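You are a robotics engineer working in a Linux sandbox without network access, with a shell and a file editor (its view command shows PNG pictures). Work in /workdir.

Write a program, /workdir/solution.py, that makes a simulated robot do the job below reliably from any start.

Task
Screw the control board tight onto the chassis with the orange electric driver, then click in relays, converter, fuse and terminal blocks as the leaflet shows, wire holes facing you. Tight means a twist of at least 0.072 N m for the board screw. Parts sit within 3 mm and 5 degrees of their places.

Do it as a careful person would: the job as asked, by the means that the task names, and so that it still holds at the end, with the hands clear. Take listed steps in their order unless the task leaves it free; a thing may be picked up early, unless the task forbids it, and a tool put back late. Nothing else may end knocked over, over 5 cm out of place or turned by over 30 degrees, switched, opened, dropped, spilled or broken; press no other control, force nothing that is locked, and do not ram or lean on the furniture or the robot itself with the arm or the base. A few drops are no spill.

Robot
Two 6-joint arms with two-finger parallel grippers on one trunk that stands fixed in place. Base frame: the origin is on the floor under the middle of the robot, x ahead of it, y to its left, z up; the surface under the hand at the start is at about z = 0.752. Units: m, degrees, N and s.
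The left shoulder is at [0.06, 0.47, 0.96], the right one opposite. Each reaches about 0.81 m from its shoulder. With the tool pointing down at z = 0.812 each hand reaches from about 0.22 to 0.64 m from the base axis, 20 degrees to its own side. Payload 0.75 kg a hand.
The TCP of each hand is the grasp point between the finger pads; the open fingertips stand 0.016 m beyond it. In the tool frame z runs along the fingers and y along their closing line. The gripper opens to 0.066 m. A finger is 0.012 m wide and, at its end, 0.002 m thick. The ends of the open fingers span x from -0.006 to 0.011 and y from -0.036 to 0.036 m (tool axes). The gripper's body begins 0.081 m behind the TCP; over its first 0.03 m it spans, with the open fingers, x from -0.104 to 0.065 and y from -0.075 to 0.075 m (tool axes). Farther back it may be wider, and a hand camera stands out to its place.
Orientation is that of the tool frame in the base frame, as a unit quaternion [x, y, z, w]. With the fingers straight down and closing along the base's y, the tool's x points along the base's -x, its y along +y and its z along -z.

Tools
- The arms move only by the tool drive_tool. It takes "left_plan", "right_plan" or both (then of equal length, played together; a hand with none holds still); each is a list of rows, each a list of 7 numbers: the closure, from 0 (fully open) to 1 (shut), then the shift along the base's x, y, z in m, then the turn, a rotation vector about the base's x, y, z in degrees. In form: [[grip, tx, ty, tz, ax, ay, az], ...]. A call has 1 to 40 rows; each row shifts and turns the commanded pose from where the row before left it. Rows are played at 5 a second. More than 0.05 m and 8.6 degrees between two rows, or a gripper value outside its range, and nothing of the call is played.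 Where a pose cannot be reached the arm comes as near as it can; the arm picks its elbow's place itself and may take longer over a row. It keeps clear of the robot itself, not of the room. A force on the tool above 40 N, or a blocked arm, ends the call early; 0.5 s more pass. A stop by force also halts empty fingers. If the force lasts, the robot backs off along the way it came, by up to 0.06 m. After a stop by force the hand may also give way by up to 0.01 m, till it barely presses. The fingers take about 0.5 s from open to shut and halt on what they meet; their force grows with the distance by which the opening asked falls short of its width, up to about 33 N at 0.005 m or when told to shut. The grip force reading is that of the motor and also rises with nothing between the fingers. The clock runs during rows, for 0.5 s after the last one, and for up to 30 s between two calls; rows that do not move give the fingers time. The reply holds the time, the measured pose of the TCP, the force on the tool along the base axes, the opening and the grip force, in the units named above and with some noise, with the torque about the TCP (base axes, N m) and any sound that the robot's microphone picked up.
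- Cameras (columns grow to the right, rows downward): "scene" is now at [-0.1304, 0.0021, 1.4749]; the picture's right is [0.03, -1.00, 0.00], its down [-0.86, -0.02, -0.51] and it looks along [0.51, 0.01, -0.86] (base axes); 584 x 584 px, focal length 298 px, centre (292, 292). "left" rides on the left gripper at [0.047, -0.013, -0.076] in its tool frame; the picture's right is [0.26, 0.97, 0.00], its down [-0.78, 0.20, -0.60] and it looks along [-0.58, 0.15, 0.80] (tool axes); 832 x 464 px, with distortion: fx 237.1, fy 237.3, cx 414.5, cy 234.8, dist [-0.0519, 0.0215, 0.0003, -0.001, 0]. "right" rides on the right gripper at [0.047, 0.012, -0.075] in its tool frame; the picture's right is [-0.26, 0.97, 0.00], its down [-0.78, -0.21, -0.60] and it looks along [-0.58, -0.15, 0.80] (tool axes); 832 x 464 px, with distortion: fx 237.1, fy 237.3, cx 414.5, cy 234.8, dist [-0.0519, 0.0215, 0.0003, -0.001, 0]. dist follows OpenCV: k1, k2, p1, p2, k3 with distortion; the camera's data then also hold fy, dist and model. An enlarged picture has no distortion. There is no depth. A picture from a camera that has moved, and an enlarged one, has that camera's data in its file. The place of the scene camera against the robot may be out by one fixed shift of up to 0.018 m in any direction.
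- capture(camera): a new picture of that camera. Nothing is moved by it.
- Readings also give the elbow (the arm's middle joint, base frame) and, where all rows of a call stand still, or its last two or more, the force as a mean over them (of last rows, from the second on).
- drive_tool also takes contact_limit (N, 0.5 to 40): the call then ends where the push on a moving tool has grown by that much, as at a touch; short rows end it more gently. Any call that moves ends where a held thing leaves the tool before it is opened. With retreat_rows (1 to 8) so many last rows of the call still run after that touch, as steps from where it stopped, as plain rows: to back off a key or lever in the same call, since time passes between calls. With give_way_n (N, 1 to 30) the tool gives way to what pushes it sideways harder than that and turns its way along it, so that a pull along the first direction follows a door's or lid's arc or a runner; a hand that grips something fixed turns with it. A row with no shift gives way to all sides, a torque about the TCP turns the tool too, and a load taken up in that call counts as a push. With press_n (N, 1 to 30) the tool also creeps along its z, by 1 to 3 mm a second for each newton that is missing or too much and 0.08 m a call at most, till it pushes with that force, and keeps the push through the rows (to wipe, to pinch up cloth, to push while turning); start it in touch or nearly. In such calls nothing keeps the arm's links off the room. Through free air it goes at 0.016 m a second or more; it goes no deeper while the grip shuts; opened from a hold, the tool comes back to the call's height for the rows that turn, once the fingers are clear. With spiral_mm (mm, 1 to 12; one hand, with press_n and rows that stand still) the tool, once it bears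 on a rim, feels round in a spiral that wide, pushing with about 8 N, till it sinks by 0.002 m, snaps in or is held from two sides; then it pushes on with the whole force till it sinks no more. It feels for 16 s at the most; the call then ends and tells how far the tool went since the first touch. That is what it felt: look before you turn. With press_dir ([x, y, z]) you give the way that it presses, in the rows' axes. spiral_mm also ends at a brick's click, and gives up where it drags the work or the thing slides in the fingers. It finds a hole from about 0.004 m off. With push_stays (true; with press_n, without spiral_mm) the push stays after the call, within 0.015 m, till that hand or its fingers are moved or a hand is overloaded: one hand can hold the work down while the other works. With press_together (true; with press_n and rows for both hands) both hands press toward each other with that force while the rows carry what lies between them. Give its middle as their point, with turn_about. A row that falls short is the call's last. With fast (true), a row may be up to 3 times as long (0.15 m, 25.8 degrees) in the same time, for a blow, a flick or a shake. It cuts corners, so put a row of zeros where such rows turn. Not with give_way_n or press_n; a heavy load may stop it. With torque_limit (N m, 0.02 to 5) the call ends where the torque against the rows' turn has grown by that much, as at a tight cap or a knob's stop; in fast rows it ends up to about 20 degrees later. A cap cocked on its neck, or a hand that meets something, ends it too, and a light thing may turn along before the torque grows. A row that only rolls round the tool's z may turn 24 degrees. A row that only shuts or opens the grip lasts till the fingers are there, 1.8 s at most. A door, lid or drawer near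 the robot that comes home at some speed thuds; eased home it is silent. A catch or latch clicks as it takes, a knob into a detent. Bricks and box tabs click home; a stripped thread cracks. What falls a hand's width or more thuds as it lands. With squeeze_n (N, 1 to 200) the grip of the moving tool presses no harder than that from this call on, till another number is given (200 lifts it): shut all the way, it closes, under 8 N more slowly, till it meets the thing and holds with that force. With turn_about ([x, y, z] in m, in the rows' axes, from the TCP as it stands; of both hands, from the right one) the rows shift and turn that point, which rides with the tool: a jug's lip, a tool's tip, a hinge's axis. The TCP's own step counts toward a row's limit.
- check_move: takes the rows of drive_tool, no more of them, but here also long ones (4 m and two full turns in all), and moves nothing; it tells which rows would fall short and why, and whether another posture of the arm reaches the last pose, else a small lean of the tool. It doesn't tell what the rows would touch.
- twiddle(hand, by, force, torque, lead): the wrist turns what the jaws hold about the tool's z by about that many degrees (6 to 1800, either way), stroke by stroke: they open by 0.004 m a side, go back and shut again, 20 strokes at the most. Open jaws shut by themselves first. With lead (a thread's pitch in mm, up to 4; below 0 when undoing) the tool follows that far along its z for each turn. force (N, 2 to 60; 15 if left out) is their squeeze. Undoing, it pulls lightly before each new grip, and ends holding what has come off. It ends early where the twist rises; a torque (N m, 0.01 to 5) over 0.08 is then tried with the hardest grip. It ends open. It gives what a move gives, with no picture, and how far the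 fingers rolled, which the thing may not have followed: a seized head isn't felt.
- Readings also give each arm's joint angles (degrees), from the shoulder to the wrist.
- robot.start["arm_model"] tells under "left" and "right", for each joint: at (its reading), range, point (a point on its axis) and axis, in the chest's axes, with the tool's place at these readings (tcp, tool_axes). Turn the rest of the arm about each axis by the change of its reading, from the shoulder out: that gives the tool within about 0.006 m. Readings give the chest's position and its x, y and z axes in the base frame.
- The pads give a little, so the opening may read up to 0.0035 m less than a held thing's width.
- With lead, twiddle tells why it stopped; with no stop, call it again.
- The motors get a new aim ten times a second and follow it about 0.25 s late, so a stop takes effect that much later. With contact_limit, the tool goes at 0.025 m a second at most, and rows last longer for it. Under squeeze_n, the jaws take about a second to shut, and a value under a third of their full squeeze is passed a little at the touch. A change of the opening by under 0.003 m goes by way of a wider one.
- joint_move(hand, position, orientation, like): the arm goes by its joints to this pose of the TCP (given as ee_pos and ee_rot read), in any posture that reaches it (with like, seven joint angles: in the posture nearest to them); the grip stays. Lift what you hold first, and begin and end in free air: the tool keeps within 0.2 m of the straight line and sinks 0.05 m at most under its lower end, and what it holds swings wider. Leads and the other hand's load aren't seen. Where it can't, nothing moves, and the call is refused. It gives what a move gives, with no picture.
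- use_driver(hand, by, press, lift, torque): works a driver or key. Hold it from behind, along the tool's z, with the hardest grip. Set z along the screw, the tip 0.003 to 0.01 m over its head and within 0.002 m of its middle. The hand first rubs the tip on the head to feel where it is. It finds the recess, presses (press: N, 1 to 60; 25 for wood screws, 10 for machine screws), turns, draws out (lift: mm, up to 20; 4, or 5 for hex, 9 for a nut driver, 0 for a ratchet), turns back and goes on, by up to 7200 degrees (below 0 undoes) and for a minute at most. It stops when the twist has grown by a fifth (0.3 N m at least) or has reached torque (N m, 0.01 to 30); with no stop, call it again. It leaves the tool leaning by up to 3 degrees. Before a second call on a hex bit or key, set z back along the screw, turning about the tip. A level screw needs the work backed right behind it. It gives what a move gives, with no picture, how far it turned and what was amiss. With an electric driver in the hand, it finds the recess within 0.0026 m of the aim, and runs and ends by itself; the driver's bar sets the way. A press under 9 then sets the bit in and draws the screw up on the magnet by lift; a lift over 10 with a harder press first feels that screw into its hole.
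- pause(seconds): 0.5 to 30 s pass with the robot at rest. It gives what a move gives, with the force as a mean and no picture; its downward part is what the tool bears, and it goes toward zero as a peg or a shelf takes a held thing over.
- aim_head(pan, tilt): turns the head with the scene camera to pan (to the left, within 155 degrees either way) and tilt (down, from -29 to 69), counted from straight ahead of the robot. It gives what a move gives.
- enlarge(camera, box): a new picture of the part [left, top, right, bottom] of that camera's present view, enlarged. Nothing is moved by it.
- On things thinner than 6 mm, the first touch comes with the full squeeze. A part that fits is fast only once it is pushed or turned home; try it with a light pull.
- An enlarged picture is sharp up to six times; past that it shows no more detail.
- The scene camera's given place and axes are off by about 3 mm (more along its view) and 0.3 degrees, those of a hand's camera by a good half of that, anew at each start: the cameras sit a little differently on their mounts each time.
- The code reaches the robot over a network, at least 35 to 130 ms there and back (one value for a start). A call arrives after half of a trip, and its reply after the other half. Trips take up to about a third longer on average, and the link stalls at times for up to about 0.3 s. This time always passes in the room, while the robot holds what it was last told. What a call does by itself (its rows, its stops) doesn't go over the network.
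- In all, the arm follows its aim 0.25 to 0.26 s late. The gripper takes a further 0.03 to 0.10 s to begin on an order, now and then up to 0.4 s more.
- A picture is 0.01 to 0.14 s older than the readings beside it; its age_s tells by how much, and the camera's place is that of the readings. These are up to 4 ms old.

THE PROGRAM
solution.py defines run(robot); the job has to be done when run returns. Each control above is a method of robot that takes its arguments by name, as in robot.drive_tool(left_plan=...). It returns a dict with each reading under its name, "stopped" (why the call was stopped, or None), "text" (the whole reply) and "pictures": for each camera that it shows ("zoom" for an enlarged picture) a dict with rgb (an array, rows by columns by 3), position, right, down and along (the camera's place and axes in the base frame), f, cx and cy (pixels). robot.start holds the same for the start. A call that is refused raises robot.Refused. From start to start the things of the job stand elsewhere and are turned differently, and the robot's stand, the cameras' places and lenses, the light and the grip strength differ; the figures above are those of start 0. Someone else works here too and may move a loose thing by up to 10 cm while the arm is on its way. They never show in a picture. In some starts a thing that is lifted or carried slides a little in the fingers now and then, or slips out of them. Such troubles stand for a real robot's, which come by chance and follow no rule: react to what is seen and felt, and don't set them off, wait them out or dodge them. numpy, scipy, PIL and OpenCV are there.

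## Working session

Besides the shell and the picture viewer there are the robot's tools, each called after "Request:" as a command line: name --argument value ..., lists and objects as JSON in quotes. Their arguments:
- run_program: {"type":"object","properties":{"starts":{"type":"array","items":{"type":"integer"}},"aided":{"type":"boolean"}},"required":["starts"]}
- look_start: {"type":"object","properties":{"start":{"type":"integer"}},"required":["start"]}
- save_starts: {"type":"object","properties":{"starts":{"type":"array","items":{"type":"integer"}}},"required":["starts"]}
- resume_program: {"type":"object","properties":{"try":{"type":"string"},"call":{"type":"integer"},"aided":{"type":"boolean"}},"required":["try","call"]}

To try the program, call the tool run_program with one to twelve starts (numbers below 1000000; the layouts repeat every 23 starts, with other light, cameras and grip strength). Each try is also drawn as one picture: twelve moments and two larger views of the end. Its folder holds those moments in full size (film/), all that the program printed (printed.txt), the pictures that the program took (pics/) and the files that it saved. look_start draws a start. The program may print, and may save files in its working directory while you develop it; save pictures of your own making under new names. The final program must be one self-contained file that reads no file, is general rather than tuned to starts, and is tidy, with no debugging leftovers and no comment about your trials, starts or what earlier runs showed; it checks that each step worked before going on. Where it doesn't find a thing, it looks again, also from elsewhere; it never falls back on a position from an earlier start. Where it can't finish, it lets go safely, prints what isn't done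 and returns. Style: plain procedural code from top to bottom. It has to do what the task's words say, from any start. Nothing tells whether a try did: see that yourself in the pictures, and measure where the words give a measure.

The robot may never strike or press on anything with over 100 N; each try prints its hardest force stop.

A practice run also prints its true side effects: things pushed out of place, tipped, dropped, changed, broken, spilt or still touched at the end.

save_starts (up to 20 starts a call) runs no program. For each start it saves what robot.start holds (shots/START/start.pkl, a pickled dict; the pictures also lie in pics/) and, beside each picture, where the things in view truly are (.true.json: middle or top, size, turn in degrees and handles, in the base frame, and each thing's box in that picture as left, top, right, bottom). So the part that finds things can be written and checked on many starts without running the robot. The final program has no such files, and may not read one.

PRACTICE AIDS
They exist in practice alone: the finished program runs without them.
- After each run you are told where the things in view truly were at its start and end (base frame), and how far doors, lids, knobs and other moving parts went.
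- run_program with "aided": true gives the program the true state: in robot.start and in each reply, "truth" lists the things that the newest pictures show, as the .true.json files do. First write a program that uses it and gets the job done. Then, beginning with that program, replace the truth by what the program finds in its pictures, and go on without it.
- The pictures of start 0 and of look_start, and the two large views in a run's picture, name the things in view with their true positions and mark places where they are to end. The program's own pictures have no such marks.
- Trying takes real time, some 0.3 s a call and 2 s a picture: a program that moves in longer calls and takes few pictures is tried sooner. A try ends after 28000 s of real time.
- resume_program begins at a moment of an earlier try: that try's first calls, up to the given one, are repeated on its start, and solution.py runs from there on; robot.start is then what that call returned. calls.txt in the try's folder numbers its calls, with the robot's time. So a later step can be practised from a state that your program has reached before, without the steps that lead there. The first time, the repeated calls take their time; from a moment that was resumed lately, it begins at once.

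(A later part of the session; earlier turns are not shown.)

```bash
cd /workdir; cat src/g_find.py
```

```text
# ------------------------------------------------------------------ finding things

def new_thing(kind, frame=None, model=None):
    return {"kind": kind, "frame": frame, "model": model or MODELS[kind], "seat": None, "home": None, "tight": False,
            "marks": np.zeros(2), "tried": [], "shaken": False, "faint": False}


def things_of(job, kind):
    return [thing for thing in job["things"] if thing["kind"] == kind]


def middle_of(thing):
    return carry(thing["frame"], thing["model"]["middle"])


def lose(job, thing, point):
    """Note that a thing has gone astray near this point."""
    thing.update(frame=None, seat=None, shaken=True)
    job["lost at"][thing["kind"]] = point


def forget(job, thing):
    """Give up a thing's place; one that has been given up twice is passed over in later pictures."""
    job["misses"].append((thing["kind"], middle_of(thing)))
    thing["frame"] = None


def bench_tiles(view):
    """Rows of boxes that cover the bench in the scene camera's view."""
    whole = len(view["free"])
    pixels = np.clip(project(view, [[0.2, 0.72, MAT], [0.2, -0.72, MAT], [0.95, 0, MAT + 0.28]]), 0, whole)
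    side = round(whole * view["f"] / 1400)
    counts = np.minimum(np.ceil(np.ptp(pixels, axis=0) / side), whole // side).astype(int)
    left, top = np.clip((pixels.min(0) + pixels.max(0) - counts * side) // 2, 0, whole - counts * side).astype(int)
    return [[[x, y, x + side, y + side] for x in range(left, left + counts[0] * side, side)]
            for y in range(top, top + counts[1] * side, side)]


def bench_picture(job):
    """The whole bench, put together from enlarged pictures that are evened out by a wide one."""
    wide = job["robot"].capture(camera="scene")["pictures"]["scene"]["rgb"]
    shots = [[job["robot"].enlarge(camera="scene", box=box)["pictures"]["zoom"] for box in row] for row in job["tiles"]]
    rgb = np.vstack([np.hstack([shot["rgb"] * np.float32(wide[y0:y1, x0:x1].mean((0, 1)) / shot["rgb"].mean((0, 1)))
                                for shot, (x0, y0, x1, y1) in zip(*row)]) for row in zip(shots, job["tiles"])])
    if job["gains"] is None:
        job["gains"] = mat_gains(rgb)
    return as_picture(dict(shots[0][0], rgb=rgb), job["scene"]["frame"], job["gains"])


def cut_out(picture, points, most):
    """The part of a picture round the points, reduced to so many pixels a side at most."""
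    whole = np.array(picture["free"].shape[::-1])
    pixels = project(picture, points)
    low = np.clip(pixels.min(0) - 16, 0, whole - 32).astype(int)
    high = np.clip(pixels.max(0) + 16, low + 32, whole).astype(int)
    step = int((high - low).max() // most) + 1
    size = np.maximum((high - low) // step, 1)
    part = slice(low[1], low[1] + size[1] * step), slice(low[0], low[0] + size[0] * step)
    return {"frame": picture["frame"], "f": picture["f"] / step, "centre": (picture["centre"] + 0.5 - low) / step - 0.5,
            **{key: cv2.resize(picture[key][part], size, interpolation=cv2.INTER_AREA) for key in ("rgb", "free")}}


def looks(tones, colour):
    """Where no other colour fits much better than this one."""
    best = np.min([colour_distance(tones, other) for other in COLOURS if other != "metal"], 0)
    return colour_distance(tones, colour) < np.minimum(1.3 * best + 0.05, 0.6)


def bench_grid(step, height):
    x, y = np.meshgrid(np.arange(0.2, 1.0, step), np.arange(-0.74, 0.74, step), indexing="ij")
    return np.stack([x, y, np.full_like(x, height)], -1)


def on_map(cells, points):
    """What a map of the bench, in cells of 4 mm, holds at these points."""
    return sample(cells, (np.asarray(points)[..., 1::-1] - [-0.74, 0.2]) / (4 * MM))


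def unexplained(job, picture, but, on_work):
    """Where the picture shows none of the known things but trays; or, with on_work, where it shows their plates."""
    taken, work = np.zeros((2, *picture["free"].shape), np.uint8)
    for thing in standing(job, but):
        boxes = solids_of([thing])
        if thing["kind"] in ("chassis", "board", "board rest", "screw plate"):
            paint(work, picture, np.vstack([corners(box) for box in boxes]), 1)
            boxes = boxes[1:]
        for box in [] if thing["kind"] == "bench" or "tray" in thing["kind"] else boxes:
            paint(taken, picture, around(corners(box), 2.5 * MM), 1)
    return picture["free"] * ((work == on_work) & (taken == 0))


def patches(rgb, colour, size):
    """Where a picture has this colour. Bare metal of this size (pixels) is told by being brighter than what is round
    it or, seen from close by, paler."""
    if colour != "metal":
        return looks(tone(rgb), colour)
    backdrop = cv2.medianBlur(np.clip(rgb, 0, 255).astype(np.uint8), min(int(size * 0.7), 60) * 2 + 3)
    tint, tint_round = (norm(tone(each)[..., 1:]) for each in (rgb, backdrop))
    paler = (tint < 0.7 * tint_round - 0.04) & (size > 36)
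    return ((rgb[..., 0] > 1.15 * backdrop[..., 0] + 9) | paler) & (tint < 0.28)


def glitter(picture, size):
    """Where the picture is mottled, as on the thread and the facets of a screw of this size (pixels)."""
    shades = cv2.GaussianBlur(tone(picture["rgb"])[..., 0], (0, 0), 0.6)
    return cv2.cornerMinEigenVal(shades, int(np.clip(size / 6, 4, 14))) > 0.0025


def likely_spots(job, picture, model, but=(), on_work=False):
    """Places on the bench where the picture has a patch of the model's colour and size, the clearest first."""
    cells = 12
    grid = bench_grid(model["size"] / cells, MAT + model["rests"][0][1] * MM)
    pixels = project(picture, grid)
    patch = np.float32(patches(sample(picture["rgb"], pixels), model["colour"], cells))
    if model["colour"] == "metal":
        size = 0.8 * model["size"] * picture["f"] / (picture["frame"][2, 3] - MAT)
        patch = (patch if on_work else 0.6 * patch + 0.4) * sample(np.float32(glitter(picture, size)), pixels)
    patch *= sample(unexplained(job, picture, but, on_work), pixels) > 250
    patch *= on_map(job["bench"], on_level(picture, pixels, MAT))
    near, far = (cv2.GaussianBlur(patch, (0, 0), cells * k, borderType=cv2.BORDER_CONSTANT) for k in (0.36, 1))
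    response = near - far * model["small"]
    peaks = (response == cv2.dilate(response, np.ones((7, 7)))) & (response > 0.025)
    peaks &= grid[..., 0] < (0.85 if model["small"] else 1)
    return grid[peaks][np.argsort(-response[peaks])]


def resting_place(job, picture, spot, height):
    """Where the ray to the spot first comes to this height over the mat or something flat on it."""
    pixel, best = project(picture, spot), None
    for centre, half in solids_of(standing(job)):
        point = on_level(picture, pixel, centre[2, 3] + half[2] + height)
        flat = centre[2, 2] > 0.99 and half[:2].min() > 0.019
        if flat and np.all(np.abs(carry(inverse(centre), point))[:2] < half[:2] - 5 * MM):
            best = point if best is None or point[2] > best[2] else best
    return spot if best is None else best


def filling(picture, model, frame, blockers):
    """How much more of a small thing's outline is filled with its colour, or glitters, than of a band round it."""
    size = model["size"] * picture["f"] / carry(inverse(picture["frame"]), frame[:3, 3])[2]
    if "signs" not in picture:
        coloured = patches(picture["rgb"], model["colour"], size)
        mottled = glitter(picture, size) if model["colour"] == "metal" else coloured
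        picture["signs"] = np.dstack([mottled * (0.5 + 0.5 * coloured), mottled & coloured])
    inside, band = np.zeros((2, *picture["free"].shape), np.uint8)
    for box in placed(model["solids"], frame):
        paint(inside, picture, corners(box), 1)
        paint(band, picture, corners((box[0], box[1] + 5 * MM)), 1)
    for box in placed(model["solids"], frame):
        paint(band, picture, corners((box[0], box[1] + 1.5 * MM)), 0)
    shares = []
    for mask in (inside, band):
        rows, columns = np.nonzero(mask & picture["free"])
        some = np.c_[columns, rows][::len(rows) // 300 + 1]
        eye = picture["frame"][:3, 3]
        some = some[~hidden(eye, eye + rays(picture, some) * (norm(frame[:3, 3] - eye) - model["size"]), blockers)]
        shares.append(picture["signs"][some[:, 1], some[:, 0]].sum(0) / max(len(some), 1))
    return np.max(shares[0] - 2 * shares[1])


def rough_frames(job, picture, model, spot, blockers):
    """The few ways of lying near the spot that suit the picture best."""
    size = model["size"]
    blur = max(1.2, round(size / 14 * picture["f"] / carry(inverse(picture["frame"]), spot)[2], 1))
    steps = sorted(range(-6, 7), key=abs)
    offsets = np.array([pose((x * size / 14, y * size / 14, 0)) for x in steps for y in steps])
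    starts = []
    for rotation, height, period in model["rests"]:
        level = on_level(picture, project(picture, spot), MAT + height * MM)
        middle = resting_place(job, picture, spot, height * MM) if model["small"] else level
        ranked = []
        for yaw in range(0, period, 12):
            frames = offsets @ upright(middle, wrap(yaw, period)) @ pose(rotation=rotation) @ pose(-model["middle"])
            scores = rank_frames(picture, model, frames, blur, blockers)
            ranked.append((scores.max(), frames[scores.argmax()]))
        starts += sorted(ranked, key=lambda entry: -entry[0])[:period // 90 + 2]
    least = max(0.1, 0.6 * max(score for score, _ in starts))
    return [fit([picture], model, frame, spread((size * 100, size * 100, 0.05), (0.3, 0.3, 10)),
                (round(2 * blur) + 1, 4, 3), blockers, carry(frame, model["middle"]))["frame"]
            for score, frame in starts if score > least]


def close_views(pictures, model, spot):
    return [cut_out(picture, around(spot, model["radius"] + model["size"] / 2), 260 if model["small"] else 900)
            for picture in pictures]


def judge(views, model, frame, blockers):
    """Fit the model to the first view. Its merit tells how well all the views bear it out: about 1 or more if the
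    thing is there."""
    small, raised_up = model["small"], model["colour"] in ("steel", "board", "orange") and not model["small"]
    sigma = spread(5, (1.5, 1.5, 8)) if raised_up else spread((2, 2, 0.05), (0.2, 0.2, 8))
    fits = []
    for view in views:
        start = fits[0]["frame"] if fits else frame
        found = fit([view], model, start, sigma, (6, 4, 3) if small and not fits else (10, 7, 5, 4, 3), blockers,
                    carry(start, model["middle"]))
        extra = filling(view, model, found["frame"], blockers) if small else 0.35
        extra += 0.1 * (model["colour"] == "metal") + 0.12 * (small and lean_of(start) < 45)
        fits.append(dict(found, merit=found["hits"] / (found["shown"] + 6) + extra))
    weights = [min(each["shown"], 20) + 1 for each in fits]
    return dict(fits[0], merit=np.average([each["merit"] for each in fits], weights=weights))


def match_near(job, pictures, model, spot, blockers):
    """The best fit of the model near the spot in the first picture, however it lies; the others are witnesses."""
    rough = cut_out(pictures[0], around(spot, model["radius"] + model["size"] / 2), 110 if model["small"] else 260)
    views = close_views(pictures, model, spot)
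    fits = [judge(views, model, frame, blockers) for frame in rough_frames(job, rough, model, spot, blockers)]
    return max(fits, key=lambda found: found["merit"], default={"merit": 0})


def read_print(picture, kind, face):
    """How clearly the print on a part's top, which lies at this frame, reads from the front (1) or from behind (-1)."""
    text, width, shade = PRINTS[kind]
    ink = cv2.putText(np.zeros((120, 400), np.uint8), text, (20, 90), cv2.FONT_HERSHEY_SIMPLEX, 2.5, 255, 9)
    left, top, wide, high = cv2.boundingRect(ink)
    ink = cv2.resize(ink[top:top + high, left:left + wide], (round(4 * width), 23), interpolation=cv2.INTER_AREA)
    ink = cv2.GaussianBlur(np.pad(np.float32(ink) * shade, 2), (0, 0), 1)
    reach = 0.425 * PARTS[kind][1][1]
    points = [[mm(x, y, 0) for y in np.arange(reach, -reach, -0.25)] for x in np.arange(6, -6, -0.25)]
    shades = tone(sample(picture["rgb"], project(picture, carry(face, points))))[..., 0]
    front, behind = (cv2.matchTemplate(shades, each, cv2.TM_CCOEFF_NORMED).max() for each in (ink, ink[::-1, ::-1]))
    note("print", kind, front, behind)  # DEV
    return np.clip((front - behind) / 0.15, -1, 1) if max(front, behind) > 0.55 else 0.0


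def read_marks(job, picture, thing):
    """Tell a part's top by its print or screws, and its front by that print or by its wire holes; turn its frame to
    suit. thing["marks"] sums up how clearly the front and the top have been seen."""
    (centre, half), = solids_of([thing])
    eye, blockers = picture["frame"][:3, 3], blockers_for(job, [thing])
    grid = np.stack(np.meshgrid(*[np.linspace(-0.7, 0.7, 15)] * 2), -1).reshape(-1, 2)
    for i, (axis, marked) in enumerate(((0, -1), (2, 1))):
        side = np.sign((eye - centre[:3, 3]) @ centre[:3, axis])
        points = carry(centre, np.insert(grid, axis, side, 1) * half)
        facing = unit(eye - points.mean(0)) @ centre[:3, axis] * side
        pixels = project(picture, points)
        shown = (sample(picture["free"], pixels) > 250) & ~hidden(eye, points, blockers)
        if facing > 0.25 and shown.mean() > 0.7 and (axis == 2 or thing["kind"] not in PRINTS):
            shades = tone(sample(picture["rgb"], pixels[shown]))[:, 0]
            plane = np.c_[grid[shown], np.ones(shown.sum())]
            busy = np.ptp(np.percentile(shades - plane @ np.linalg.lstsq(plane, shades, rcond=None)[0], [4, 96]))
            note("marks", thing["kind"], axis, side, facing, busy)  # DEV
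            thing["marks"][i] += side * marked * np.clip((busy - 0.3) / 0.15, -1, 1) * min(2 * facing, 1)
            if thing["kind"] in PRINTS:
                reading = read_print(picture, thing["kind"], centre @ pose(Z * half[2] * side, turn(X, 90 - 90 * side)))
                thing["marks"] += reading, side * abs(reading)
    for mark, axis in zip(thing["marks"], (Z, X)):
        if mark < 0:
            thing["frame"] = nudged(thing["frame"], np.r_[0 * Z, thing["frame"][:3, :3] @ axis * np.pi], centre[:3, 3])
    thing["marks"] = np.abs(thing["marks"])


def find_kind(job, picture, kind, most, near=None):
    """Fits of up to so many things of this kind that the picture shows and that aren't known yet: on the mat and the
    trays or, near a given point, on the work itself."""
    model, blockers, fits, chosen = MODELS[kind], blockers_for(job), [], []
    misses = [point for other, point in job["misses"] if other == kind]
    known = [point for point in misses if (norm(misses - point) < 0.012).sum() > 1]
    known += [middle_of(thing) for thing in standing(job) if thing["model"].get("colour") == model["colour"]]
    spots = likely_spots(job, picture, model, on_work=near is not None)
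    if kind == "screw plate":
        spots = [spot for spot in spots if gap(spot[None], obstacles_for(job, but=things_of(job, "bench"))) > 0.008]
    for spot in [spot for spot in spots if near is None or norm((spot - near)[:2]) < 0.16][:5 + 13 * model["small"]]:
        found = match_near(job, [picture], model, spot, blockers)
        note("  try", kind, spot, found.get("hits"), found.get("share"), found["merit"])  # DEV
        if found["merit"] > (0.85 if near is None else 1.05) and found["hits"] > (7 if near is None else 11):
            fits.append(found)
        chosen, taken = [], list(known)
        for found in sorted(fits, key=lambda each: -each["merit"]):
            middle = carry(found["frame"], model["middle"])
            alone = all(norm(middle - point) > 0.55 * model["size"] for point in taken)
            if len(chosen) < most and alone and on_map(job["bench"], middle):
                chosen.append(found)
                taken.append(middle)
        if len(chosen) == most and chosen[-1]["merit"] > 1.2 and near is None:
            break
    for found in chosen:  # DEV
        note("found", kind, carry(found["frame"], model["middle"]) * 1000, yaw_of(found["frame"]), lean_of(found["frame"]), found["hits"], found["share"], found["merit"])  # DEV
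    return chosen


def find_in_sockets(job, picture, kind):
    """Fits of parts of this kind that stand in those of their sockets that should be empty."""
    model, blockers, fits = MODELS[kind], blockers_for(job), []
    known = [middle_of(thing) for thing in standing(job) if thing["kind"] == kind]
    for frame in [on_board(job, x, y, SOCKET_FLOOR + 2) for other, x, y in SOCKETS if other == kind]:
        middle = carry(frame, model["middle"])
        if all(norm(middle - point) > 0.02 for point in known):
            views = close_views([picture], model, middle)
            start = search(views, model, frame, spread((1, 1, 2.5), 2), blockers, middle)
            fits.append(judge(views, model, start["frame"], blockers))
            note("socket", kind, fits[-1]["hits"], fits[-1]["share"], fits[-1]["merit"], twist_between(frame, fits[-1]["frame"], middle) / spread(1, 1))  # DEV
    return [found for found in fits if found["merit"] * found["share"] > 0.97]


def find_missing(job, picture, kinds=MODELS):
    """Look in the picture for each thing whose place isn't known."""
    for kind in kinds:
        missing = [thing for thing in things_of(job, kind) if thing["frame"] is None]
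        fits = find_in_sockets(job, picture, kind) if missing and kind in job["lost at"] else []
        if len(fits) < len(missing):
            fits += find_kind(job, picture, kind, len(missing) - len(fits))
        if len(fits) < len(missing) and kind in job["lost at"]:
            fits += find_kind(job, picture, kind, 1, job["lost at"][kind])
        for thing, found in zip(missing, fits):
            frame = found["frame"]
            faint = thing["model"]["small"] and (found["merit"] < 1.1 or lean_of(frame) > 45)
            thing.update(frame=frame, marks=np.zeros(2), faint=faint)
            holder, rest = things_of(job, "holder")[0], things_of(job, "board rest")[0]
            if kind in PARTS:
                read_marks(job, picture, thing)
            elif kind == "chassis":
                level_scene(job, picture, thing)
            elif kind == "board" and thing["home"] is None and rest["frame"] is None:
                rest["frame"] = upright([*frame[:2, 3], MAT], yaw_of(frame))
            elif kind == "driver" and holder["frame"] is not None and (inverse(holder["frame"]) @ frame)[1, 3] < 0:
                holder["frame"] = holder["frame"] @ upright(0 * Z, 180 * (thing["home"] is None))


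def level_scene(job, picture, chassis):
    """The chassis lies level on the mat: that tells how the scene camera truly sits."""
    level = upright([*chassis["frame"][:2, 3], MAT + 12 * MM], wrap(yaw_of(chassis["frame"]), 180))
    seen = chassis["frame"] @ upright(0 * Z, 180 * round((yaw_of(level) - yaw_of(chassis["frame"])) / 180))
    picture["frame"] = job["scene"]["frame"] = level @ inverse(seen) @ picture["frame"]
    chassis["frame"] = level


def map_mat(job, picture):
    """Note where the mat is bare and how far it reaches, in cells of 4 mm."""
    tones = tone(sample(picture["rgb"], project(picture, bench_grid(4 * MM, MAT))))
    job["bare"] = np.uint8(colour_distance(tones, "mat") < 0.17)
    labels = cv2.connectedComponents(cv2.morphologyEx(job["bare"], cv2.MORPH_OPEN, np.ones((11, 11))))[1]
    areas = np.bincount(labels[labels > 0], minlength=1)
    mat = np.uint8(areas[labels] >= 0.15 * areas.max())
    job["bench"] = cv2.fillConvexPoly(np.zeros_like(mat), cv2.convexHull(cv2.findNonZero(mat)), 1)


def take_stock(job, picture):
    """Check in a picture of the whole bench that the loose things are still in their places, and find the rest."""
    map_mat(job, picture)
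    doubtful = []
    for thing in standing(job):
        if thing["kind"] not in ("bench", "chassis") and not thing["seat"]:
            model, blockers = thing["model"], blockers_for(job, [thing])
            found = judge(close_views([picture], model, middle_of(thing)), model, thing["frame"], blockers)
            note("stock", thing["kind"], found["hits"], found["shown"], found["merit"])  # DEV
            if found["merit"] < 0.85 and found["shown"] > (12 if model["small"] else 60):
                doubtful.append((thing, thing["frame"]))
    for thing, _ in doubtful:
        thing["frame"] = None
    find_missing(job, picture)
    for thing, frame in doubtful:
        if thing["frame"] is None and thing["kind"] not in HANDLED:
            thing["frame"] = frame


def survey(job):
    for arm in job["arms"]:
        if not arm["load"]:
            park(job, arm)
    picture = bench_picture(job)
    for arm in job["arms"]:
        mask_arm(picture, arm)
    take_stock(job, picture)
    sketch_all(job, picture)  # DEV


def loose_things(job, kind):
    return [thing for thing in standing(job) if thing["kind"] == kind and not thing["seat"]]


def sure_things(job, kind):
    """The loose things of this kind, after a close look at those that were made out only faintly."""
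    for thing in loose_things(job, kind):
        try:
            if thing["faint"]:
                thing["faint"] = False
                inspect(job, thing)
        except Trouble:
            if thing["frame"] is not None:
                raise
    return loose_things(job, kind)


def look_about(job, kind, count):
    """Look with the hands' cameras till so many loose things of this kind are known: where one was lost or else behind
    the chassis, then all over the bench."""
    first = job["lost at"].get(kind, middle_of(things_of(job, "chassis")[0]) + X * 0.13) * [1, 1, 0] + Z * MAT
    points = [np.array([x, y * side, MAT]) for side in (-1, 1) for x, y in (
        (0.4, 0.08), (0.58, 0.08), (0.76, 0.1), (0.76, 0.35), (0.55, 0.33), (0.34, 0.3), (0.38, 0.56), (0.65, 0.58))]
    for point in [first] + sorted(points, key=lambda point: norm(point - first)):
        arm = job["arms"][int(point[1] < 0)]
        q = viewpoint(job, arm, point, 0.25, (75, 62, 50, 40)) if len(sure_things(job, kind)) < count else None
        if q is not None:
            travel(job, arm, q)
            sight(job, arm)
            find_missing(job, hand_picture(job, arm, around(point, 0.15)), [kind])


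def hunt(job, kind):
    """Find a loose thing of this kind."""
    survey(job)
    look_about(job, kind, 1)
    if not sure_things(job, kind):
        job["misses"] = []
        raise Trouble("no " + kind + " is to be seen")
```

```bash
cd /workdir; cat src/h_plan.py
```

```text
# ------------------------------------------------------------------ choosing grips

PAD = mm(3.4, 0, 11)        # where the pads bear on a thing, in the tool frame
OUT_OF_REACH = 100.0


def grip_frame(point, spin, pitch):
    return pose(point, turn(Z, spin) @ turn(Y, 180 - pitch)) @ pose(-PAD)


def lowest_point(model, frame):
    return min(corners(box)[:, 2].min() for box in placed(model["solids"], frame))


def from_above(hand):
    """Whether the fingers point down well enough, and close about level."""
    return hand[2, 2] < -0.48 and abs(hand[2, 1]) < 0.2


def ground_under(job, thing):
    """The height of what a thing lies on."""
    point = middle_of(thing)
    return max([MAT] + [centre[2, 3] + half[2] for centre, half in solids_of(standing(job, [thing]))
                        if centre[2, 3] + half[2] < point[2] + 3 * MM
                        and np.all(np.abs(carry(inverse(centre), point))[:2] < half[:2])])


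def grips_for(kind, frame, ground=MAT):
    """The ways to hold a thing that lies at frame: the tool frame in the thing's frame, and the width held."""
    spins, pitches = range(0, 360, 90), np.arange(-180, 180, 7.5)
    if kind == "driver":
        grips = [(grip_frame(mm(0, 0, height), spin, pitch), 0.042)
                 for height in (135, 165, 195) for spin in spins for pitch in (45, 55, 65, 75, 85, 95)]
        return [grip for grip in grips if lean_of(frame) < 20 or from_above(frame @ grip[0])]
    if kind == "board":
        point, widths, pitches = mm(-2, 0, 19), (34.4, 27), np.arange(-57, 58, 3)
    elif kind == "screw":
        point, widths, spins = mm(0, 0, 17.3), (9, 9), range(0, 360, 30)
    else:
        _, size, socket = PARTS[kind]
        point, widths = mm(0, 0, min(max(socket + 9, size[2] - 12), size[2] - 3.5)), (size[1], size[0])
    tips, grips = finger_outline(0, [0]).reshape(-1, 3), []
    for spin in spins:
        for pitch in pitches:
            grip = grip_frame(point if abs(pitch) < 70 or kind == "screw" else MODELS[kind]["middle"], spin, pitch)
            if from_above(frame @ grip):
                rise = max(ground + 1.2 * MM - carry(frame @ grip, tips)[:, 2].min(), 0)
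                grips.append((shifted(grip, frame[2, :3] * rise), widths[spin % 180 == 90] * MM))
    return grips


def skew_grips(thing):
    """Grips near the top of a small thing from any side, for one that is hard to reach: the fingers turn it as they
    close, or hold it askew."""
    frame, screw = thing["frame"], thing["kind"] == "screw"
    points = corners(solids_of([thing])[0])
    top = carry(frame, mm(0, 0, 20.6)) if screw else np.r_[points.mean(0)[:2], points[:, 2].max() - 4 * MM]
    level = frame[:2, np.abs(frame[2, :3]).argmin()]
    grips = []
    for spin in np.arange(0, 360, 10) + np.degrees(np.arctan2(level[1], level[0])):
        width = 9 * MM if screw else np.ptp(points @ turn(Z, spin)[:, 1])
        grips += [(inverse(frame) @ grip_frame(top, spin, pitch), width) for pitch in (0, 15, *range(27, 61, 3))]
    return [] if screw and lean_of(frame) > 25 else grips


def skew_of(kind, grip):
    """By how many degrees a grip misses being square to a part's faces."""
    return np.degrees(np.arccos(min(np.abs(grip[:3, 1]).max(), 1))) if kind in PARTS else 0


def opening_for(width, wide=True):
    """How far the fingers open to take a thing of that width, or to leave it in a narrow place."""
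    return min(width + (0.024 if width > 0.041 else 0.012 if wide else 0.005), 0.066)


def backed_off(kind, hand, share=1.0):
    """Where the hand waits before it grips, and after it has let go."""
    return shifted(hand, share * (-0.07 * hand[:3, 2] if kind == "driver" else 0.055 * unit(Z - hand[:3, 2])))


def strain(q):
    """How poorly an arm works in a posture: stretched out, folded up, the wrist straight or wound up."""
    beyond = np.maximum([(q[1] - 64) / 4, (60 - q[2]) / 22, (q[2] - 140) / 15, (30 - abs(q[4])) / 10], 0)
    return beyond @ beyond + (q[3] / 110) ** 4 + (q[5] / 160) ** 4


def crowding(hand):
    """How much a hand at this frame crowds the robot's own body, which the arm won't do."""
    axis = hand[:3, 3] - np.outer(np.linspace(0, HAND, 9), hand[:3, 2])
    return max((0.06 - norm(np.maximum(axis[:, ::2] - [DECK_FRONT, DECK_TOP], 0)).min()) / 0.006, 0) ** 2


def room_for(job, thing, extra=()):
    """What effort() needs to know, and its memory."""
    return {"kind": thing["kind"], "obstacles": packed(solids_of(standing(job, [thing])) + list(extra)), "known": {}}


def effort(room, arm, hand, opening):
    """How hard it is for the arm to work with its hand at this frame."""
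    key = arm["name"], opening, (hand.round(4) + 0.0).tobytes()
    if key not in room["known"]:
        room["known"][key] = OUT_OF_REACH
        postures = [joints_for(arm, hand, spare=1)]
        for frame in (backed_off(room["kind"], hand), shifted(hand, Z * (0.08 if room["kind"] == "driver" else 0.04))):
            postures.append(None if postures[-1] is None else joints_for(arm, frame, postures[0], 0.3))
        if postures[-1] is not None and np.ptp(postures, axis=0).max() < 50:
            shape = hand_shape(arm, opening)
            free = min(clearance(arm, q, shape, room["obstacles"]) - spare for q, spare in zip(postures, mm(0, 6)))
            if free > 0.5 * MM:
                narrow = max(1.5 - free / (4 * MM), 0) ** 2 + crowding(hand)
                heavy = max(3 - strength_left(arm, postures[0], WEIGHTS.get(room["kind"], 0)) / 0.03, 0) ** 2
                farther = joints_for(arm, shifted(hand, 4 * MM * unit(hand[:3, 3] - arm["shoulder"])), postures[0], 1)
                room["known"][key] = strain(postures[0]) + narrow + heavy + 2 * (farther is None) + 1 + hand[2, 2]
    return room["known"][key]


def best_seat(room, arm, grip, width, seats):
    """The effort of the easiest of these frames for a thing held by this grip, and that frame."""
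    efforts = [effort(room, arm, seat @ grip, opening_for(width, False)) for seat in seats]
    return min(efforts), seats[np.argmin(efforts)]


def ways_to_take(job, thing, extra=()):
    """Each arm and grip that can take the thing as it lies, the easiest first."""
    kind, frame, small, ways = thing["kind"], thing["frame"], thing["model"]["small"], []
    room = room_for(job, thing, [*extra, *([] if small else solids_of([thing]))])
    square, skew = grips_for(kind, frame, ground_under(job, thing)), skew_grips(thing) if small else []
    for grips, wide, drawback in ((square, True, 0), (skew, True, 2), (square, False, 2), (skew, False, 3.5)):
        for grip, width in [] if any(way["cost"] < drawback + 1 for way in ways) else grips:
            for arm in job["arms"]:
                cost = effort(room, arm, frame @ grip, opening_for(width, wide))
                if cost < OUT_OF_REACH:
                    failures = sum(norm(twist_between(frame @ grip, tried)[3:]) < 0.45 for tried in thing["tried"])
                    ways.append({"cost": cost + drawback + skew_of(kind, grip) / 15 + failures, "thing": thing,
                                 "arm": arm, "grip": grip, "width": width, "wide": wide, "stop": None})
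    return sorted(ways, key=lambda way: way["cost"])


def cheapest(ways, onward, limit=OUT_OF_REACH):
    """The way for which its own cost and onward(way) are least together, or None; ways are sorted by cost."""
    best = None
    for way in ways:
        if way["cost"] >= limit:
            break
        cost = way["cost"] + onward(way)
        if cost < limit:
            best, limit = dict(way, cost=cost), cost
    return best


def free_spots(job):
    """A few bare places on the mat that both hands reach as well as may be."""
    grid = bench_grid(4 * MM, MAT)
    free = cv2.distanceTransform(job["bare"] * job["bench"], cv2.DIST_L2, 5) * 4 * MM
    for thing in standing(job):
        if thing["kind"] in HANDLED and thing["model"]["small"]:
            free = np.minimum(free, norm((grid - middle_of(thing))[..., :2]) - thing["model"]["radius"])
    far = np.max([norm((grid - arm["shoulder"])[..., :2]) for arm in job["arms"]], 0)
    far += 3 * np.maximum(DECK_FRONT + 0.14 - grid[..., 0], 0)
    drawback, spots = np.where(free > 0.03, far - 3 * np.minimum(free, 0.05), np.inf), []
    while len(spots) < 7 and drawback.min() < np.inf:
        spots.append(grid.reshape(-1, 3)[drawback.argmin()])
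        drawback[norm(grid - spots[-1]) < 0.07] = np.inf
    return spots


def stops_for(job, thing):
    """Frames on the bare mat at which a small thing can be put down for a while: one list for each side that it can
    lie on, upright first."""
    if thing["kind"] == "screw":
        sides = [np.eye(3)] + [thing["frame"][:3, :3]] * int(lean_of(thing["frame"]) > 45)
    else:
        sides = [np.eye(3), *(turn(axis, 90) for axis in (X, -X, Y, -Y)), turn(X, 180)]
    stops, spots = [], free_spots(job)
    for side in sides:
        lying = pose(rotation=side) @ pose(-thing["model"]["middle"])
        lying = shifted(lying, -Z * lowest_point(thing["model"], lying))
        stops.append([upright(spot, yaw) @ lying for spot in spots for yaw in range(0, 360, 30)])
    return stops


def plan_with_stop(job, room, ways, seats):
    """The best way to put a thing down so that a new grip, or the other hand, takes it nearer to its seat."""
    thing, best = ways[0]["thing"], None
    for stops in filter(None, stops_for(job, thing)):
        finishes = [{"cost": best_seat(room, arm, grip, width, seats)[0], "arm": arm, "grip": grip, "width": width}
                    for grip, width in grips_for(thing["kind"], stops[0]) for arm in job["arms"]]
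        finishes.sort(key=lambda way: way["cost"])
        able = [way for way in ways if from_above(stops[0] @ way["grip"])]
        for stop in stops if able else ():
            def there(way):
                return effort(room, way["arm"], shifted(stop, Z * 0.003) @ way["grip"], opening_for(way["width"]))

            finish = cheapest(finishes, there, best["cost"] if best else 20)
            change = norm(twist_between(thing["frame"], stop))
            onward = finish["cost"] if finish else 26 + lean_of(stop) / 15 - 2 * change
            way = cheapest(able, there, (best["cost"] if best else OUT_OF_REACH) - onward)
            best = dict(way, cost=way["cost"] + onward, stop=stop) if way else best
        if best and best["cost"] < 20:
            break
    return best


def plan_fetch(job, choices, seats):
    """The best of the ways, which come as one list for each thing, to get a thing to one of the seats; it may have
    to be put down on the way; None if there is none. A skew grip is planned no further than the taking."""
    plans, choices = [], sorted(filter(None, choices), key=lambda ways: ways[0]["cost"])
    for ways in choices:
        room = room_for(job, ways[0]["thing"])
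        square = [way for way in ways if skew_of(room["kind"], way["grip"]) < 6]
        plans.append(cheapest(square, lambda way: best_seat(room, way["arm"], way["grip"], way["width"], seats)[0]))
        plans += [dict(way, cost=way["cost"] + 6) for way in ways[:1]
                  if skew_of(room["kind"], way["grip"]) >= 6 and not way["arm"]["load"]]
    if choices and not any(plan and plan["cost"] < 7 for plan in plans):
        ways = [way for way in choices[0] if skew_of(room["kind"], way["grip"]) < 6 or way["arm"]["load"]]
        plans.append(plan_with_stop(job, room_for(job, choices[0][0]["thing"]), ways, seats) if ways else None)
    best = min(filter(None, plans), key=lambda plan: plan["cost"] + 3 * (plan["stop"] is not None), default=None)
    if best: note("plan", best["thing"]["kind"], middle_of(best["thing"]), best["arm"]["name"], "cost", best["cost"], "pitch", 180 - lean_of(best["thing"]["frame"] @ best["grip"]), "width", best["width"], "skew", skew_of(best["thing"]["kind"], best["grip"]), "stop", None if best["stop"] is None else (best["stop"][:3, 3], lean_of(best["stop"])))  # DEV
    return best
```

```bash
cd /workdir; cat src/i_hand.py
```

```text
# ------------------------------------------------------------------ taking and putting

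def look_closely(job, arm, thing):
    """Find a thing anew from the hand's camera; returns the picture."""
    model, spot, blockers = thing["model"], middle_of(thing), blockers_for(job, [thing])
    room = around(spot, model["radius"] + 0.015)
    pictures = [hand_picture(job, arm, room), scene_picture(job, room)]
    start = search(pictures[:1], model, thing["frame"], spread((3, 3, 1), (0.5, 0.5, 3)), blockers, spot)
    best = judge(close_views(pictures, model, spot), model, start["frame"], blockers)
    note("close", thing["kind"], best["hits"], best["shown"], best["merit"], twist_between(thing["frame"], best["frame"], spot) / spread(1, 1))  # DEV
    if model["small"] and best["merit"] < 1.3:
        spots = [other for other in likely_spots(job, pictures[0], model, [thing]) if norm(other - spot) < 0.035]
        for other in [spot] + spots[:2]:
            found = match_near(job, pictures, model, other, blockers)
            note("  other", found["merit"], found["merit"] and twist_between(thing["frame"], found["frame"], spot) / spread(1, 1))  # DEV
            if found["merit"] > best["merit"] + 0.12:
                best, thing["marks"] = found, np.zeros(2)
    for picture in pictures: sketch(job, picture, model, best["frame"], blockers)  # DEV
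    if best["merit"] < 0.8:
        forget(job, thing)
        raise Trouble("the " + thing["kind"] + " isn't where it was seen")
    thing["frame"] = best["frame"]
    for picture in pictures if thing["kind"] in PARTS else ():
        read_marks(job, picture, thing)
    return pictures[0]


def inspect(job, thing):
    """Go and look at a thing from close by."""
    middle, blockers = middle_of(thing), blockers_for(job, [thing])
    for arm in sorted(job["arms"], key=lambda arm: norm(arm["shoulder"] - middle)):
        q = viewpoint(job, arm, middle, 0.18, (62, 75, 50, 40),
                      suits=lambda q: sees(arm, q, around(middle + Z * 0.008, 0.002), blockers))
        if q is not None:
            travel(job, arm, q)
            sight(job, arm)
            look_closely(job, arm, thing)
            return


def find_front(job, thing):
    """Look at a terminal block's long sides till it is clear which one has the wire holes."""
    middle, blockers = middle_of(thing), blockers_for(job, [thing])
    for arm in sorted(job["arms"], key=lambda arm: norm(arm["shoulder"] - middle)):
        for front in (thing["frame"][:3, 0], -thing["frame"][:3, 0]):
            def suits(q):
                eye = (hand_frame(arm, q) @ arm["mount"])[:3, 3]
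                face = around(middle + front * 0.007, 0.006)
                return unit(eye - middle) @ front > 0.45 and sees(arm, q, face, blockers)

            q = viewpoint(job, arm, middle, 0.18, (40, 52, 30), sorted(range(-135, 136, 15), key=abs), suits)
            if q is not None and thing["marks"][0] < 0.6:
                travel(job, arm, q)
                look_closely(job, arm, thing)
    if thing["marks"][0] < 0.3:
        raise Trouble("the wire holes of the " + thing["kind"] + " aren't to be seen")


def close_on(job, arm, thing, grip, width):
    """Shut the fingers on the thing and check that they hold it."""
    set_opening(job, arm, 0)
    hold = inverse(hand_frame(arm)) @ thing["frame"]
    note("opening", arm["opening"] * 1000, width * 1000, twist_between(inverse(grip), hold, PAD) / spread(1, 1))  # DEV
    least = 0.008 if skew_of(thing["kind"], grip) > 6 else width - 0.006
    if not least < arm["opening"] < width + 0.002:
        set_opening(job, arm, opening_for(max(width, arm["opening"])))
        glide(job, arm, backed_off(thing["kind"], hand_frame(arm)), learn=False)
        raise Trouble("the fingers didn't close on the " + thing["kind"] + " as they should")
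    arm["hold"] = nudged(inverse(grip), twist_between(inverse(grip), hold, PAD) * [1, 0, 1, 0, 1, 0], PAD)
    arm["load"], arm["width"], arm["first hold"] = thing, min(width, arm["opening"] + 0.002), arm["hold"]


def lift(job, arm, goal):
    """Raise the hand with what it has just gripped; if that jams, ease off and go on straight up from there."""
    for _ in range(3):
        glide(job, arm, goal, learn=False)
        if arm["in step"]:
            return
        get_in_step(job, arm)
        goal = shifted(hand_frame(arm), Z * (goal - hand_frame(arm))[2, 3])
    if (goal - hand_frame(arm))[2, 3] > 0.025:
        raise Trouble("the " + let_go(job, arm)["kind"] + " doesn't come free")


def take(job, plan):
    """Go to the thing, look at it, grip and lift it. Returns False, with an empty hand, if it lies otherwise than
    the plan has it."""
    thing, arm, grip, kind = plan["thing"], plan["arm"], plan["grip"], plan["thing"]["kind"]
    planned = thing["frame"] @ grip
    near = joints_for(arm, planned)
    travel(job, arm, joints_for(arm, backed_off(kind, planned), near), opening_for(plan["width"], plan["wide"]))
    make_room(job, arm, near)
    sight(job, arm)
    picture = look_closely(job, arm, thing)
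    change = twist_between(planned, thing["frame"] @ grip)
    if norm(change[:3]) > 0.012 or norm(change[3:]) > np.radians(12):
        return False
    thing["tried"].append(planned)
    glide(job, arm, backed_off(kind, thing["frame"] @ grip, 0.4))
    model, point, blockers = thing["model"], carry(thing["frame"] @ grip, PAD), blockers_for(job, [thing])
    pictures = [picture, hand_picture(job, arm, around(middle_of(thing), model["radius"] + 0.005))]
    found = fit(pictures, model, thing["frame"], spread(2, (1, 1, 2)), (10, 7, 5, 3), blockers, point)
    last = fit(pictures[1:], model, found["frame"], spread(0.3, 0.3), (4, 3), blockers, point)
    note("near", found["hits"], found["share"], last["share"], twist_between(thing["frame"], found["frame"], point) / spread(1, 1))  # DEV
    sketch(job, pictures[1], model, last["frame"], blockers)  # DEV
    if last["share"] < 0.2 and last["shown"] > 15:
        return False
    thing["frame"] = last["frame"]
    if thing["home"] is None:
        thing["home"] = thing["frame"]
    if point[2] - lowest_point(model, thing["frame"]) < 0.009:
        settle(job, arm, shifted(thing["frame"] @ grip, Z * 0.004), 1.3 * MM)
        push(job, arm, thing["frame"] @ grip, 0.3)
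    else:
        settle(job, arm, thing["frame"] @ grip, 1.3 * MM)
    close_on(job, arm, thing, grip, plan["width"])
    lift(job, arm, shifted(thing["frame"] @ grip, Z * (0.08 if kind == "driver" else 0.035)))
    if skew_of(kind, grip) >= 6:
        measure_load(job, arm)
    return True


def make_room(job, arm, q):
    """Send the other arm away if it is close to this posture."""
    other = other_arm(job, arm)
    if not other["load"] and clearance(arm, q, present_shape(arm), packed(arm_solids(other))) < 0.02:
        park(job, other)


def load_frame(arm):
    return hand_frame(arm) @ arm["hold"]


def hand_for(arm, frame, above=0.0):
    """The hand's frame that has its load at this frame, or so much above it."""
    return shifted(frame, Z * above) @ inverse(arm["hold"])


def load_views(job, arm, cameras, point, reach):
    """Pictures of this part of the load from the head and from these arms' cameras, all in the hand's frame."""
    point = carry(load_frame(arm), point)
    room = around(point, reach)
    pictures = [scene_picture(job, room)]
    pictures += [hand_picture(job, each, room, 700 if each is arm else 1100) for each in cameras if each]
    to_hand = inverse(hand_frame(arm))
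    views = [dict(picture, frame=to_hand @ picture["frame"]) for picture in pinned(job, pictures, point)]
    return views, placed(blockers_for(job, [arm["load"]]), to_hand)


def measure_load(job, arm, watcher=None):
    """See how the load truly sits in the hand; returns its frame."""
    thing, model, hold = arm["load"], arm["load"]["model"], arm["hold"]
    views, blockers = load_views(job, arm, (watcher, arm), model["middle"], model["radius"] + 0.008)
    if thing["kind"] in PARTS:
        views = close_views(views, model, carry(hold, model["middle"]))
    swing = min(0.02 / model["radius"], 1) ** 0.5
    usual = spread((1.2, 0.8, 1.2), np.array([2, 3, 2]) * swing)
    found = search(views, model, hold, usual, blockers, PAD, 5 if thing["kind"] == "screw" else 2)
    if found["share"] < 0.7:
        guesses = [(hold, spread((4, 0.8, 4), (1, 14 * swing, 1)))]
        guesses += [(arm["first hold"], usual)] if thing["kind"] == "screw" else []
        guesses += [(hold @ upright(0 * Z, yaw), spread(2, 4))
                    for yaw in (-50, -32, -15, 15, 32, 50) if thing["kind"] in PARTS]
        least = 1.35 * found["score"] + 3
        for start, sigma in guesses:
            other = search(views, model, start, sigma, blockers, PAD, 2 if len(guesses) > 2 else 6)
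            if other["score"] > least and gap(PAD[None], packed(placed(model["solids"], other["frame"]))) < 5 * MM:
                found, least = other, other["score"]
    note("load", found["hits"], found["share"], twist_between(arm["hold"], found["frame"], PAD) / spread(1, 1), "tip", (found["frame"] - arm["hold"])[:3, 3] * 1000)  # DEV
    for view in views: sketch(job, view, model, found["frame"], blockers)  # DEV
    if found["hits"] > 10 and found["share"] > 0.38:
        arm["hold"] = found["frame"]
    return load_frame(arm)


def measure_tip(job, arm, watcher):
    """Make sure of where the driver's tip is, from close by."""
    model, hold = arm["load"]["model"], arm["hold"]
    views, blockers = load_views(job, arm, [watcher], Z * 0.015, 0.03)
    found = fit(views, model, hold, spread(1, 0.2), (12, 8, 6, 4, 3), blockers)
    note("tip", found["hits"], found["share"], (found["frame"] - arm["hold"])[:3, 3] * 1000)  # DEV
    for view in views: sketch(job, view, model, found["frame"], blockers)  # DEV
    if found["share"] > 0.5:
        arm["hold"] = found["frame"]


def watch(job, arm, hand, point):
    """Bring the other hand's camera to bear on the point at which this one will work; returns that arm or None."""
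    other, kind = other_arm(job, arm), arm["load"]["kind"]
    postures = [joints_for(arm, frame, arm["q"]) for frame in (hand, backed_off(kind, hand))]
    busy = [box for q in postures if q is not None for box in arm_solids(arm, q)]
    blockers = blockers_for(job, [arm["load"]]) + placed(gripper_solids(arm), hand)
    shape, points = hand_shape(other, 0.066), around(point + Z * 0.008, 0.006)

    def suits(q):
        return clearance(other, q, shape, packed(busy)) > 0.025 and sees(other, q, points, blockers)

    eye = (hand_frame(other) @ other["mount"])[:3, 3]
    if norm(eye - point) > 0.27 or unit(eye - point)[2] > 0.7 or other["opening"] < 0.06 or not suits(other["q"]):
        q = viewpoint(job, other, point, 0.2, (30, 40, 22, 52), suits=suits)
        if q is None:
            park(job, other)
            return None
        travel(job, other, q)
        sight(job, other)
    return other


def seat_for_load(room, arm, seats):
    """The effort of the easiest of these frames for the load as it sits in the hand, and that frame."""
    for spare in mm(4, 9):
        cost, seat = best_seat(room, arm, inverse(arm["hold"]), arm["width"], [shifted(s, Z * spare) for s in seats])
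        if cost < OUT_OF_REACH:
            break
    return cost, shifted(seat, -Z * spare)


def choose_seat(job, arm, seats):
    """The easiest of the seats for the load as it sits in the hand, or else one that it only just gets to."""
    room, grip = room_for(job, arm["load"]), inverse(arm["hold"])
    cost, seat = seat_for_load(room, arm, seats)
    if cost < OUT_OF_REACH:
        return seat
    postures = [(joints_for(arm, seat @ grip), seat) for seat in seats]
    postures = [(q, seat) for q, seat in postures if q is not None
                and clearance(arm, q, hand_shape(arm, arm["opening"]), room["obstacles"]) > -3 * MM]
    if not postures:
        raise Trouble("the " + arm["load"]["kind"] + " doesn't sit well in the hand")
    return min(postures, key=lambda entry: strain(entry[0]))[1]


def bring_over(job, arm, seats, depth=0.0, watched=True):
    """Carry the load to just over the easiest of the seats, which lie so deep under their mouth, and measure it there;
    anew if it has moved in the hand. Returns that seat and the arm that looks on."""
    thing = arm["load"]
    for _ in range(3):
        seat = choose_seat(job, arm, seats)
        q = joints_for(arm, hand_for(arm, seat, depth + 0.022), joints_for(arm, hand_for(arm, seat)))
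        if q is None:
            raise Trouble("the " + arm["name"] + " hand doesn't reach")
        travel(job, arm, q)
        watcher = watch(job, arm, hand_for(arm, seat), seat[:3, 3] + Z * depth) if watched else None
        if not thing["model"]["small"]:
            sight(job, arm)
            measure_load(job, arm, watcher)
        glide(job, arm, hand_for(arm, seat, depth + (0.019 if thing["kind"] == "screw" else 0.008)))
        sight(job, arm)
        before = load_frame(arm)
        if norm(twist_between(before, measure_load(job, arm, watcher)) / spread(3, 5)) < 1:
            break
    return seat, watcher


def feel_in(job, arm, watcher, mouth, slack):
    """Dab the load at a hole, each time where that most likely is, till it sinks in."""
    steps = np.arange(-3, 3.01, 0.2) * MM
    offsets = np.array([(x, y, 0) for x in steps for y in steps])
    apart = norm(offsets[:, None] - offsets)
    chance, drift = (1 + (norm(offsets) / MM) ** 2) ** -2.0, np.zeros(3)
    for dab in range(18):
        offset = offsets[(np.exp(-apart ** 2 / (slack ** 2 + 0.5 * MM ** 2)) @ chance).argmax()]
        target = shifted(mouth, offset - drift)
        if dab % 3 == 2:
            glide(job, arm, hand_for(arm, target, 0.019 - 0.004 * (dab % 2)))
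            measure_load(job, arm, watcher)
        settle(job, arm, hand_for(arm, target, 0.003), 1.5 * MM)
        push(job, arm, hand_for(arm, target, -1.5 * MM), 1.2)
        tip = (load_frame(arm) - mouth)[:3, 3]
        note("dab", dab, (target - mouth)[:2, 3] * 1000, tip * 1000)  # DEV
        if tip[2] < -1.0 * MM:
            push(job, arm, hand_for(arm, shifted(mouth, tip * [0.5, 0.5, 0]), -4 * MM), 1.5)
            note("deeper", (load_frame(arm) - mouth)[:3, 3] * 1000)  # DEV
            if (load_frame(arm) - mouth)[2, 3] < -2.3 * MM:
                return
        chance *= 1 - 0.8 * np.exp(-(norm((offsets - tip)[:, :2]) / slack) ** 2)
        drift = np.clip(drift + (tip - offset) * [0.45, 0.45, 0], -2 * MM, 2 * MM)
    raise Trouble("the " + arm["load"]["kind"] + " doesn't go in")


def stir_in(job, arm, watcher, mouth):
    """Bear down on a socket with the part and stir, till it sinks in."""
    for x, y in ((0, 0), (0, 0), (1.5, 0), (-1.5, 0), (0, 1.5), (0, -1.5)):
        target = shifted(mouth, mm(x, y, 0))
        settle(job, arm, hand_for(arm, target, 0.004), 1.5 * MM)
        push(job, arm, hand_for(arm, target, -2.5 * MM), 6, 2, 3.5 * MM)
        note("stir", x, y, (load_frame(arm) - mouth)[:3, 3] * 1000)  # DEV
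        if (load_frame(arm) - mouth)[2, 3] < -1.8 * MM or has_clicked(job):
            return
        glide(job, arm, hand_for(arm, mouth, 0.008), learn=False)
        measure_load(job, arm, watcher)
    raise Trouble("the " + arm["load"]["kind"] + " doesn't go in")


def has_clicked(job):
    """Whether a part has been heard to snap in, and not to pop out again."""
    return job["heard"].rfind("snap") > job["heard"].rfind("pop")


def let_go(job, arm, wide=True):
    """Open the fingers and draw the hand back; returns what it held."""
    thing, hand = arm["load"], hand_frame(arm)
    thing["frame"], arm["load"] = load_frame(arm), None
    set_opening(job, arm, opening_for(arm["width"], wide))
    ways_out = [backed_off(thing["kind"], hand), shifted(hand, -0.05 * hand[:3, 2]),
                backed_off(thing["kind"], hand, 0.5)]
    reachable = [frame for frame in ways_out if line_joints(arm, arm["q"], frame)]
    glide(job, arm, (reachable + ways_out)[0], 0.07, learn=False)
    return thing


def put_down(job, arm, frames):
    seat, _ = bring_over(job, arm, frames, watched=False)
    make_room(job, arm, arm["q"])
    push(job, arm, hand_for(arm, seat, -MM), 0.8, 2)
    if (load_frame(arm) - seat)[2, 3] > 6 * MM:
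        job["bare"][norm(bench_grid(4 * MM, seat[2, 3]) - seat[:3, 3]) < 0.03] = 0
        raise Trouble("the " + arm["load"]["kind"] + " doesn't come down to the bench there")
    let_go(job, arm)["tried"] = []


def way_in_hand(arm):
    return {"cost": 0, "thing": arm["load"], "arm": arm, "grip": inverse(arm["hold"]), "width": arm["width"],
            "stop": None}


def lies_on_board(job, thing):
    return np.all(np.abs(carry(inverse(on_board(job, 0, 0, 0)), middle_of(thing))[:2]) < mm(75, 110))


def fetch(job, kind, seats):
    """Get a loose thing of this kind, first of all one that lies on the board, into a hand that can bring it to one of
    the seats; returns that arm."""
    for tries in range(7):
        if not sure_things(job, kind):
            hunt(job, kind)
        things = loose_things(job, kind)
        things = [thing for thing in things if lies_on_board(job, thing)] or things
        if "terminal" in kind and things[0]["marks"][0] < 0.6:
            find_front(job, things[0])
        plan = plan_fetch(job, [ways_to_take(job, thing) for thing in things], seats)
        if plan is None and not tries:
            inspect(job, things[0])
        elif plan is None:
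            neighbours = in_the_way(job, things[0])
            if not neighbours:
                for thing in things:
                    forget(job, thing)
                raise Trouble("no hand can get at the " + kind)
            put_aside(job, neighbours[0])
        elif take(job, plan):
            if skew_of(kind, plan["grip"]) >= 6:
                plan = plan_fetch(job, [[way_in_hand(plan["arm"])]], seats)
            if plan is None:
                break
            if plan["stop"] is None:
                return plan["arm"]
            put_down(job, plan["arm"], [plan["stop"]])
    raise Trouble("the " + kind + " doesn't come into a hand the right way")
```

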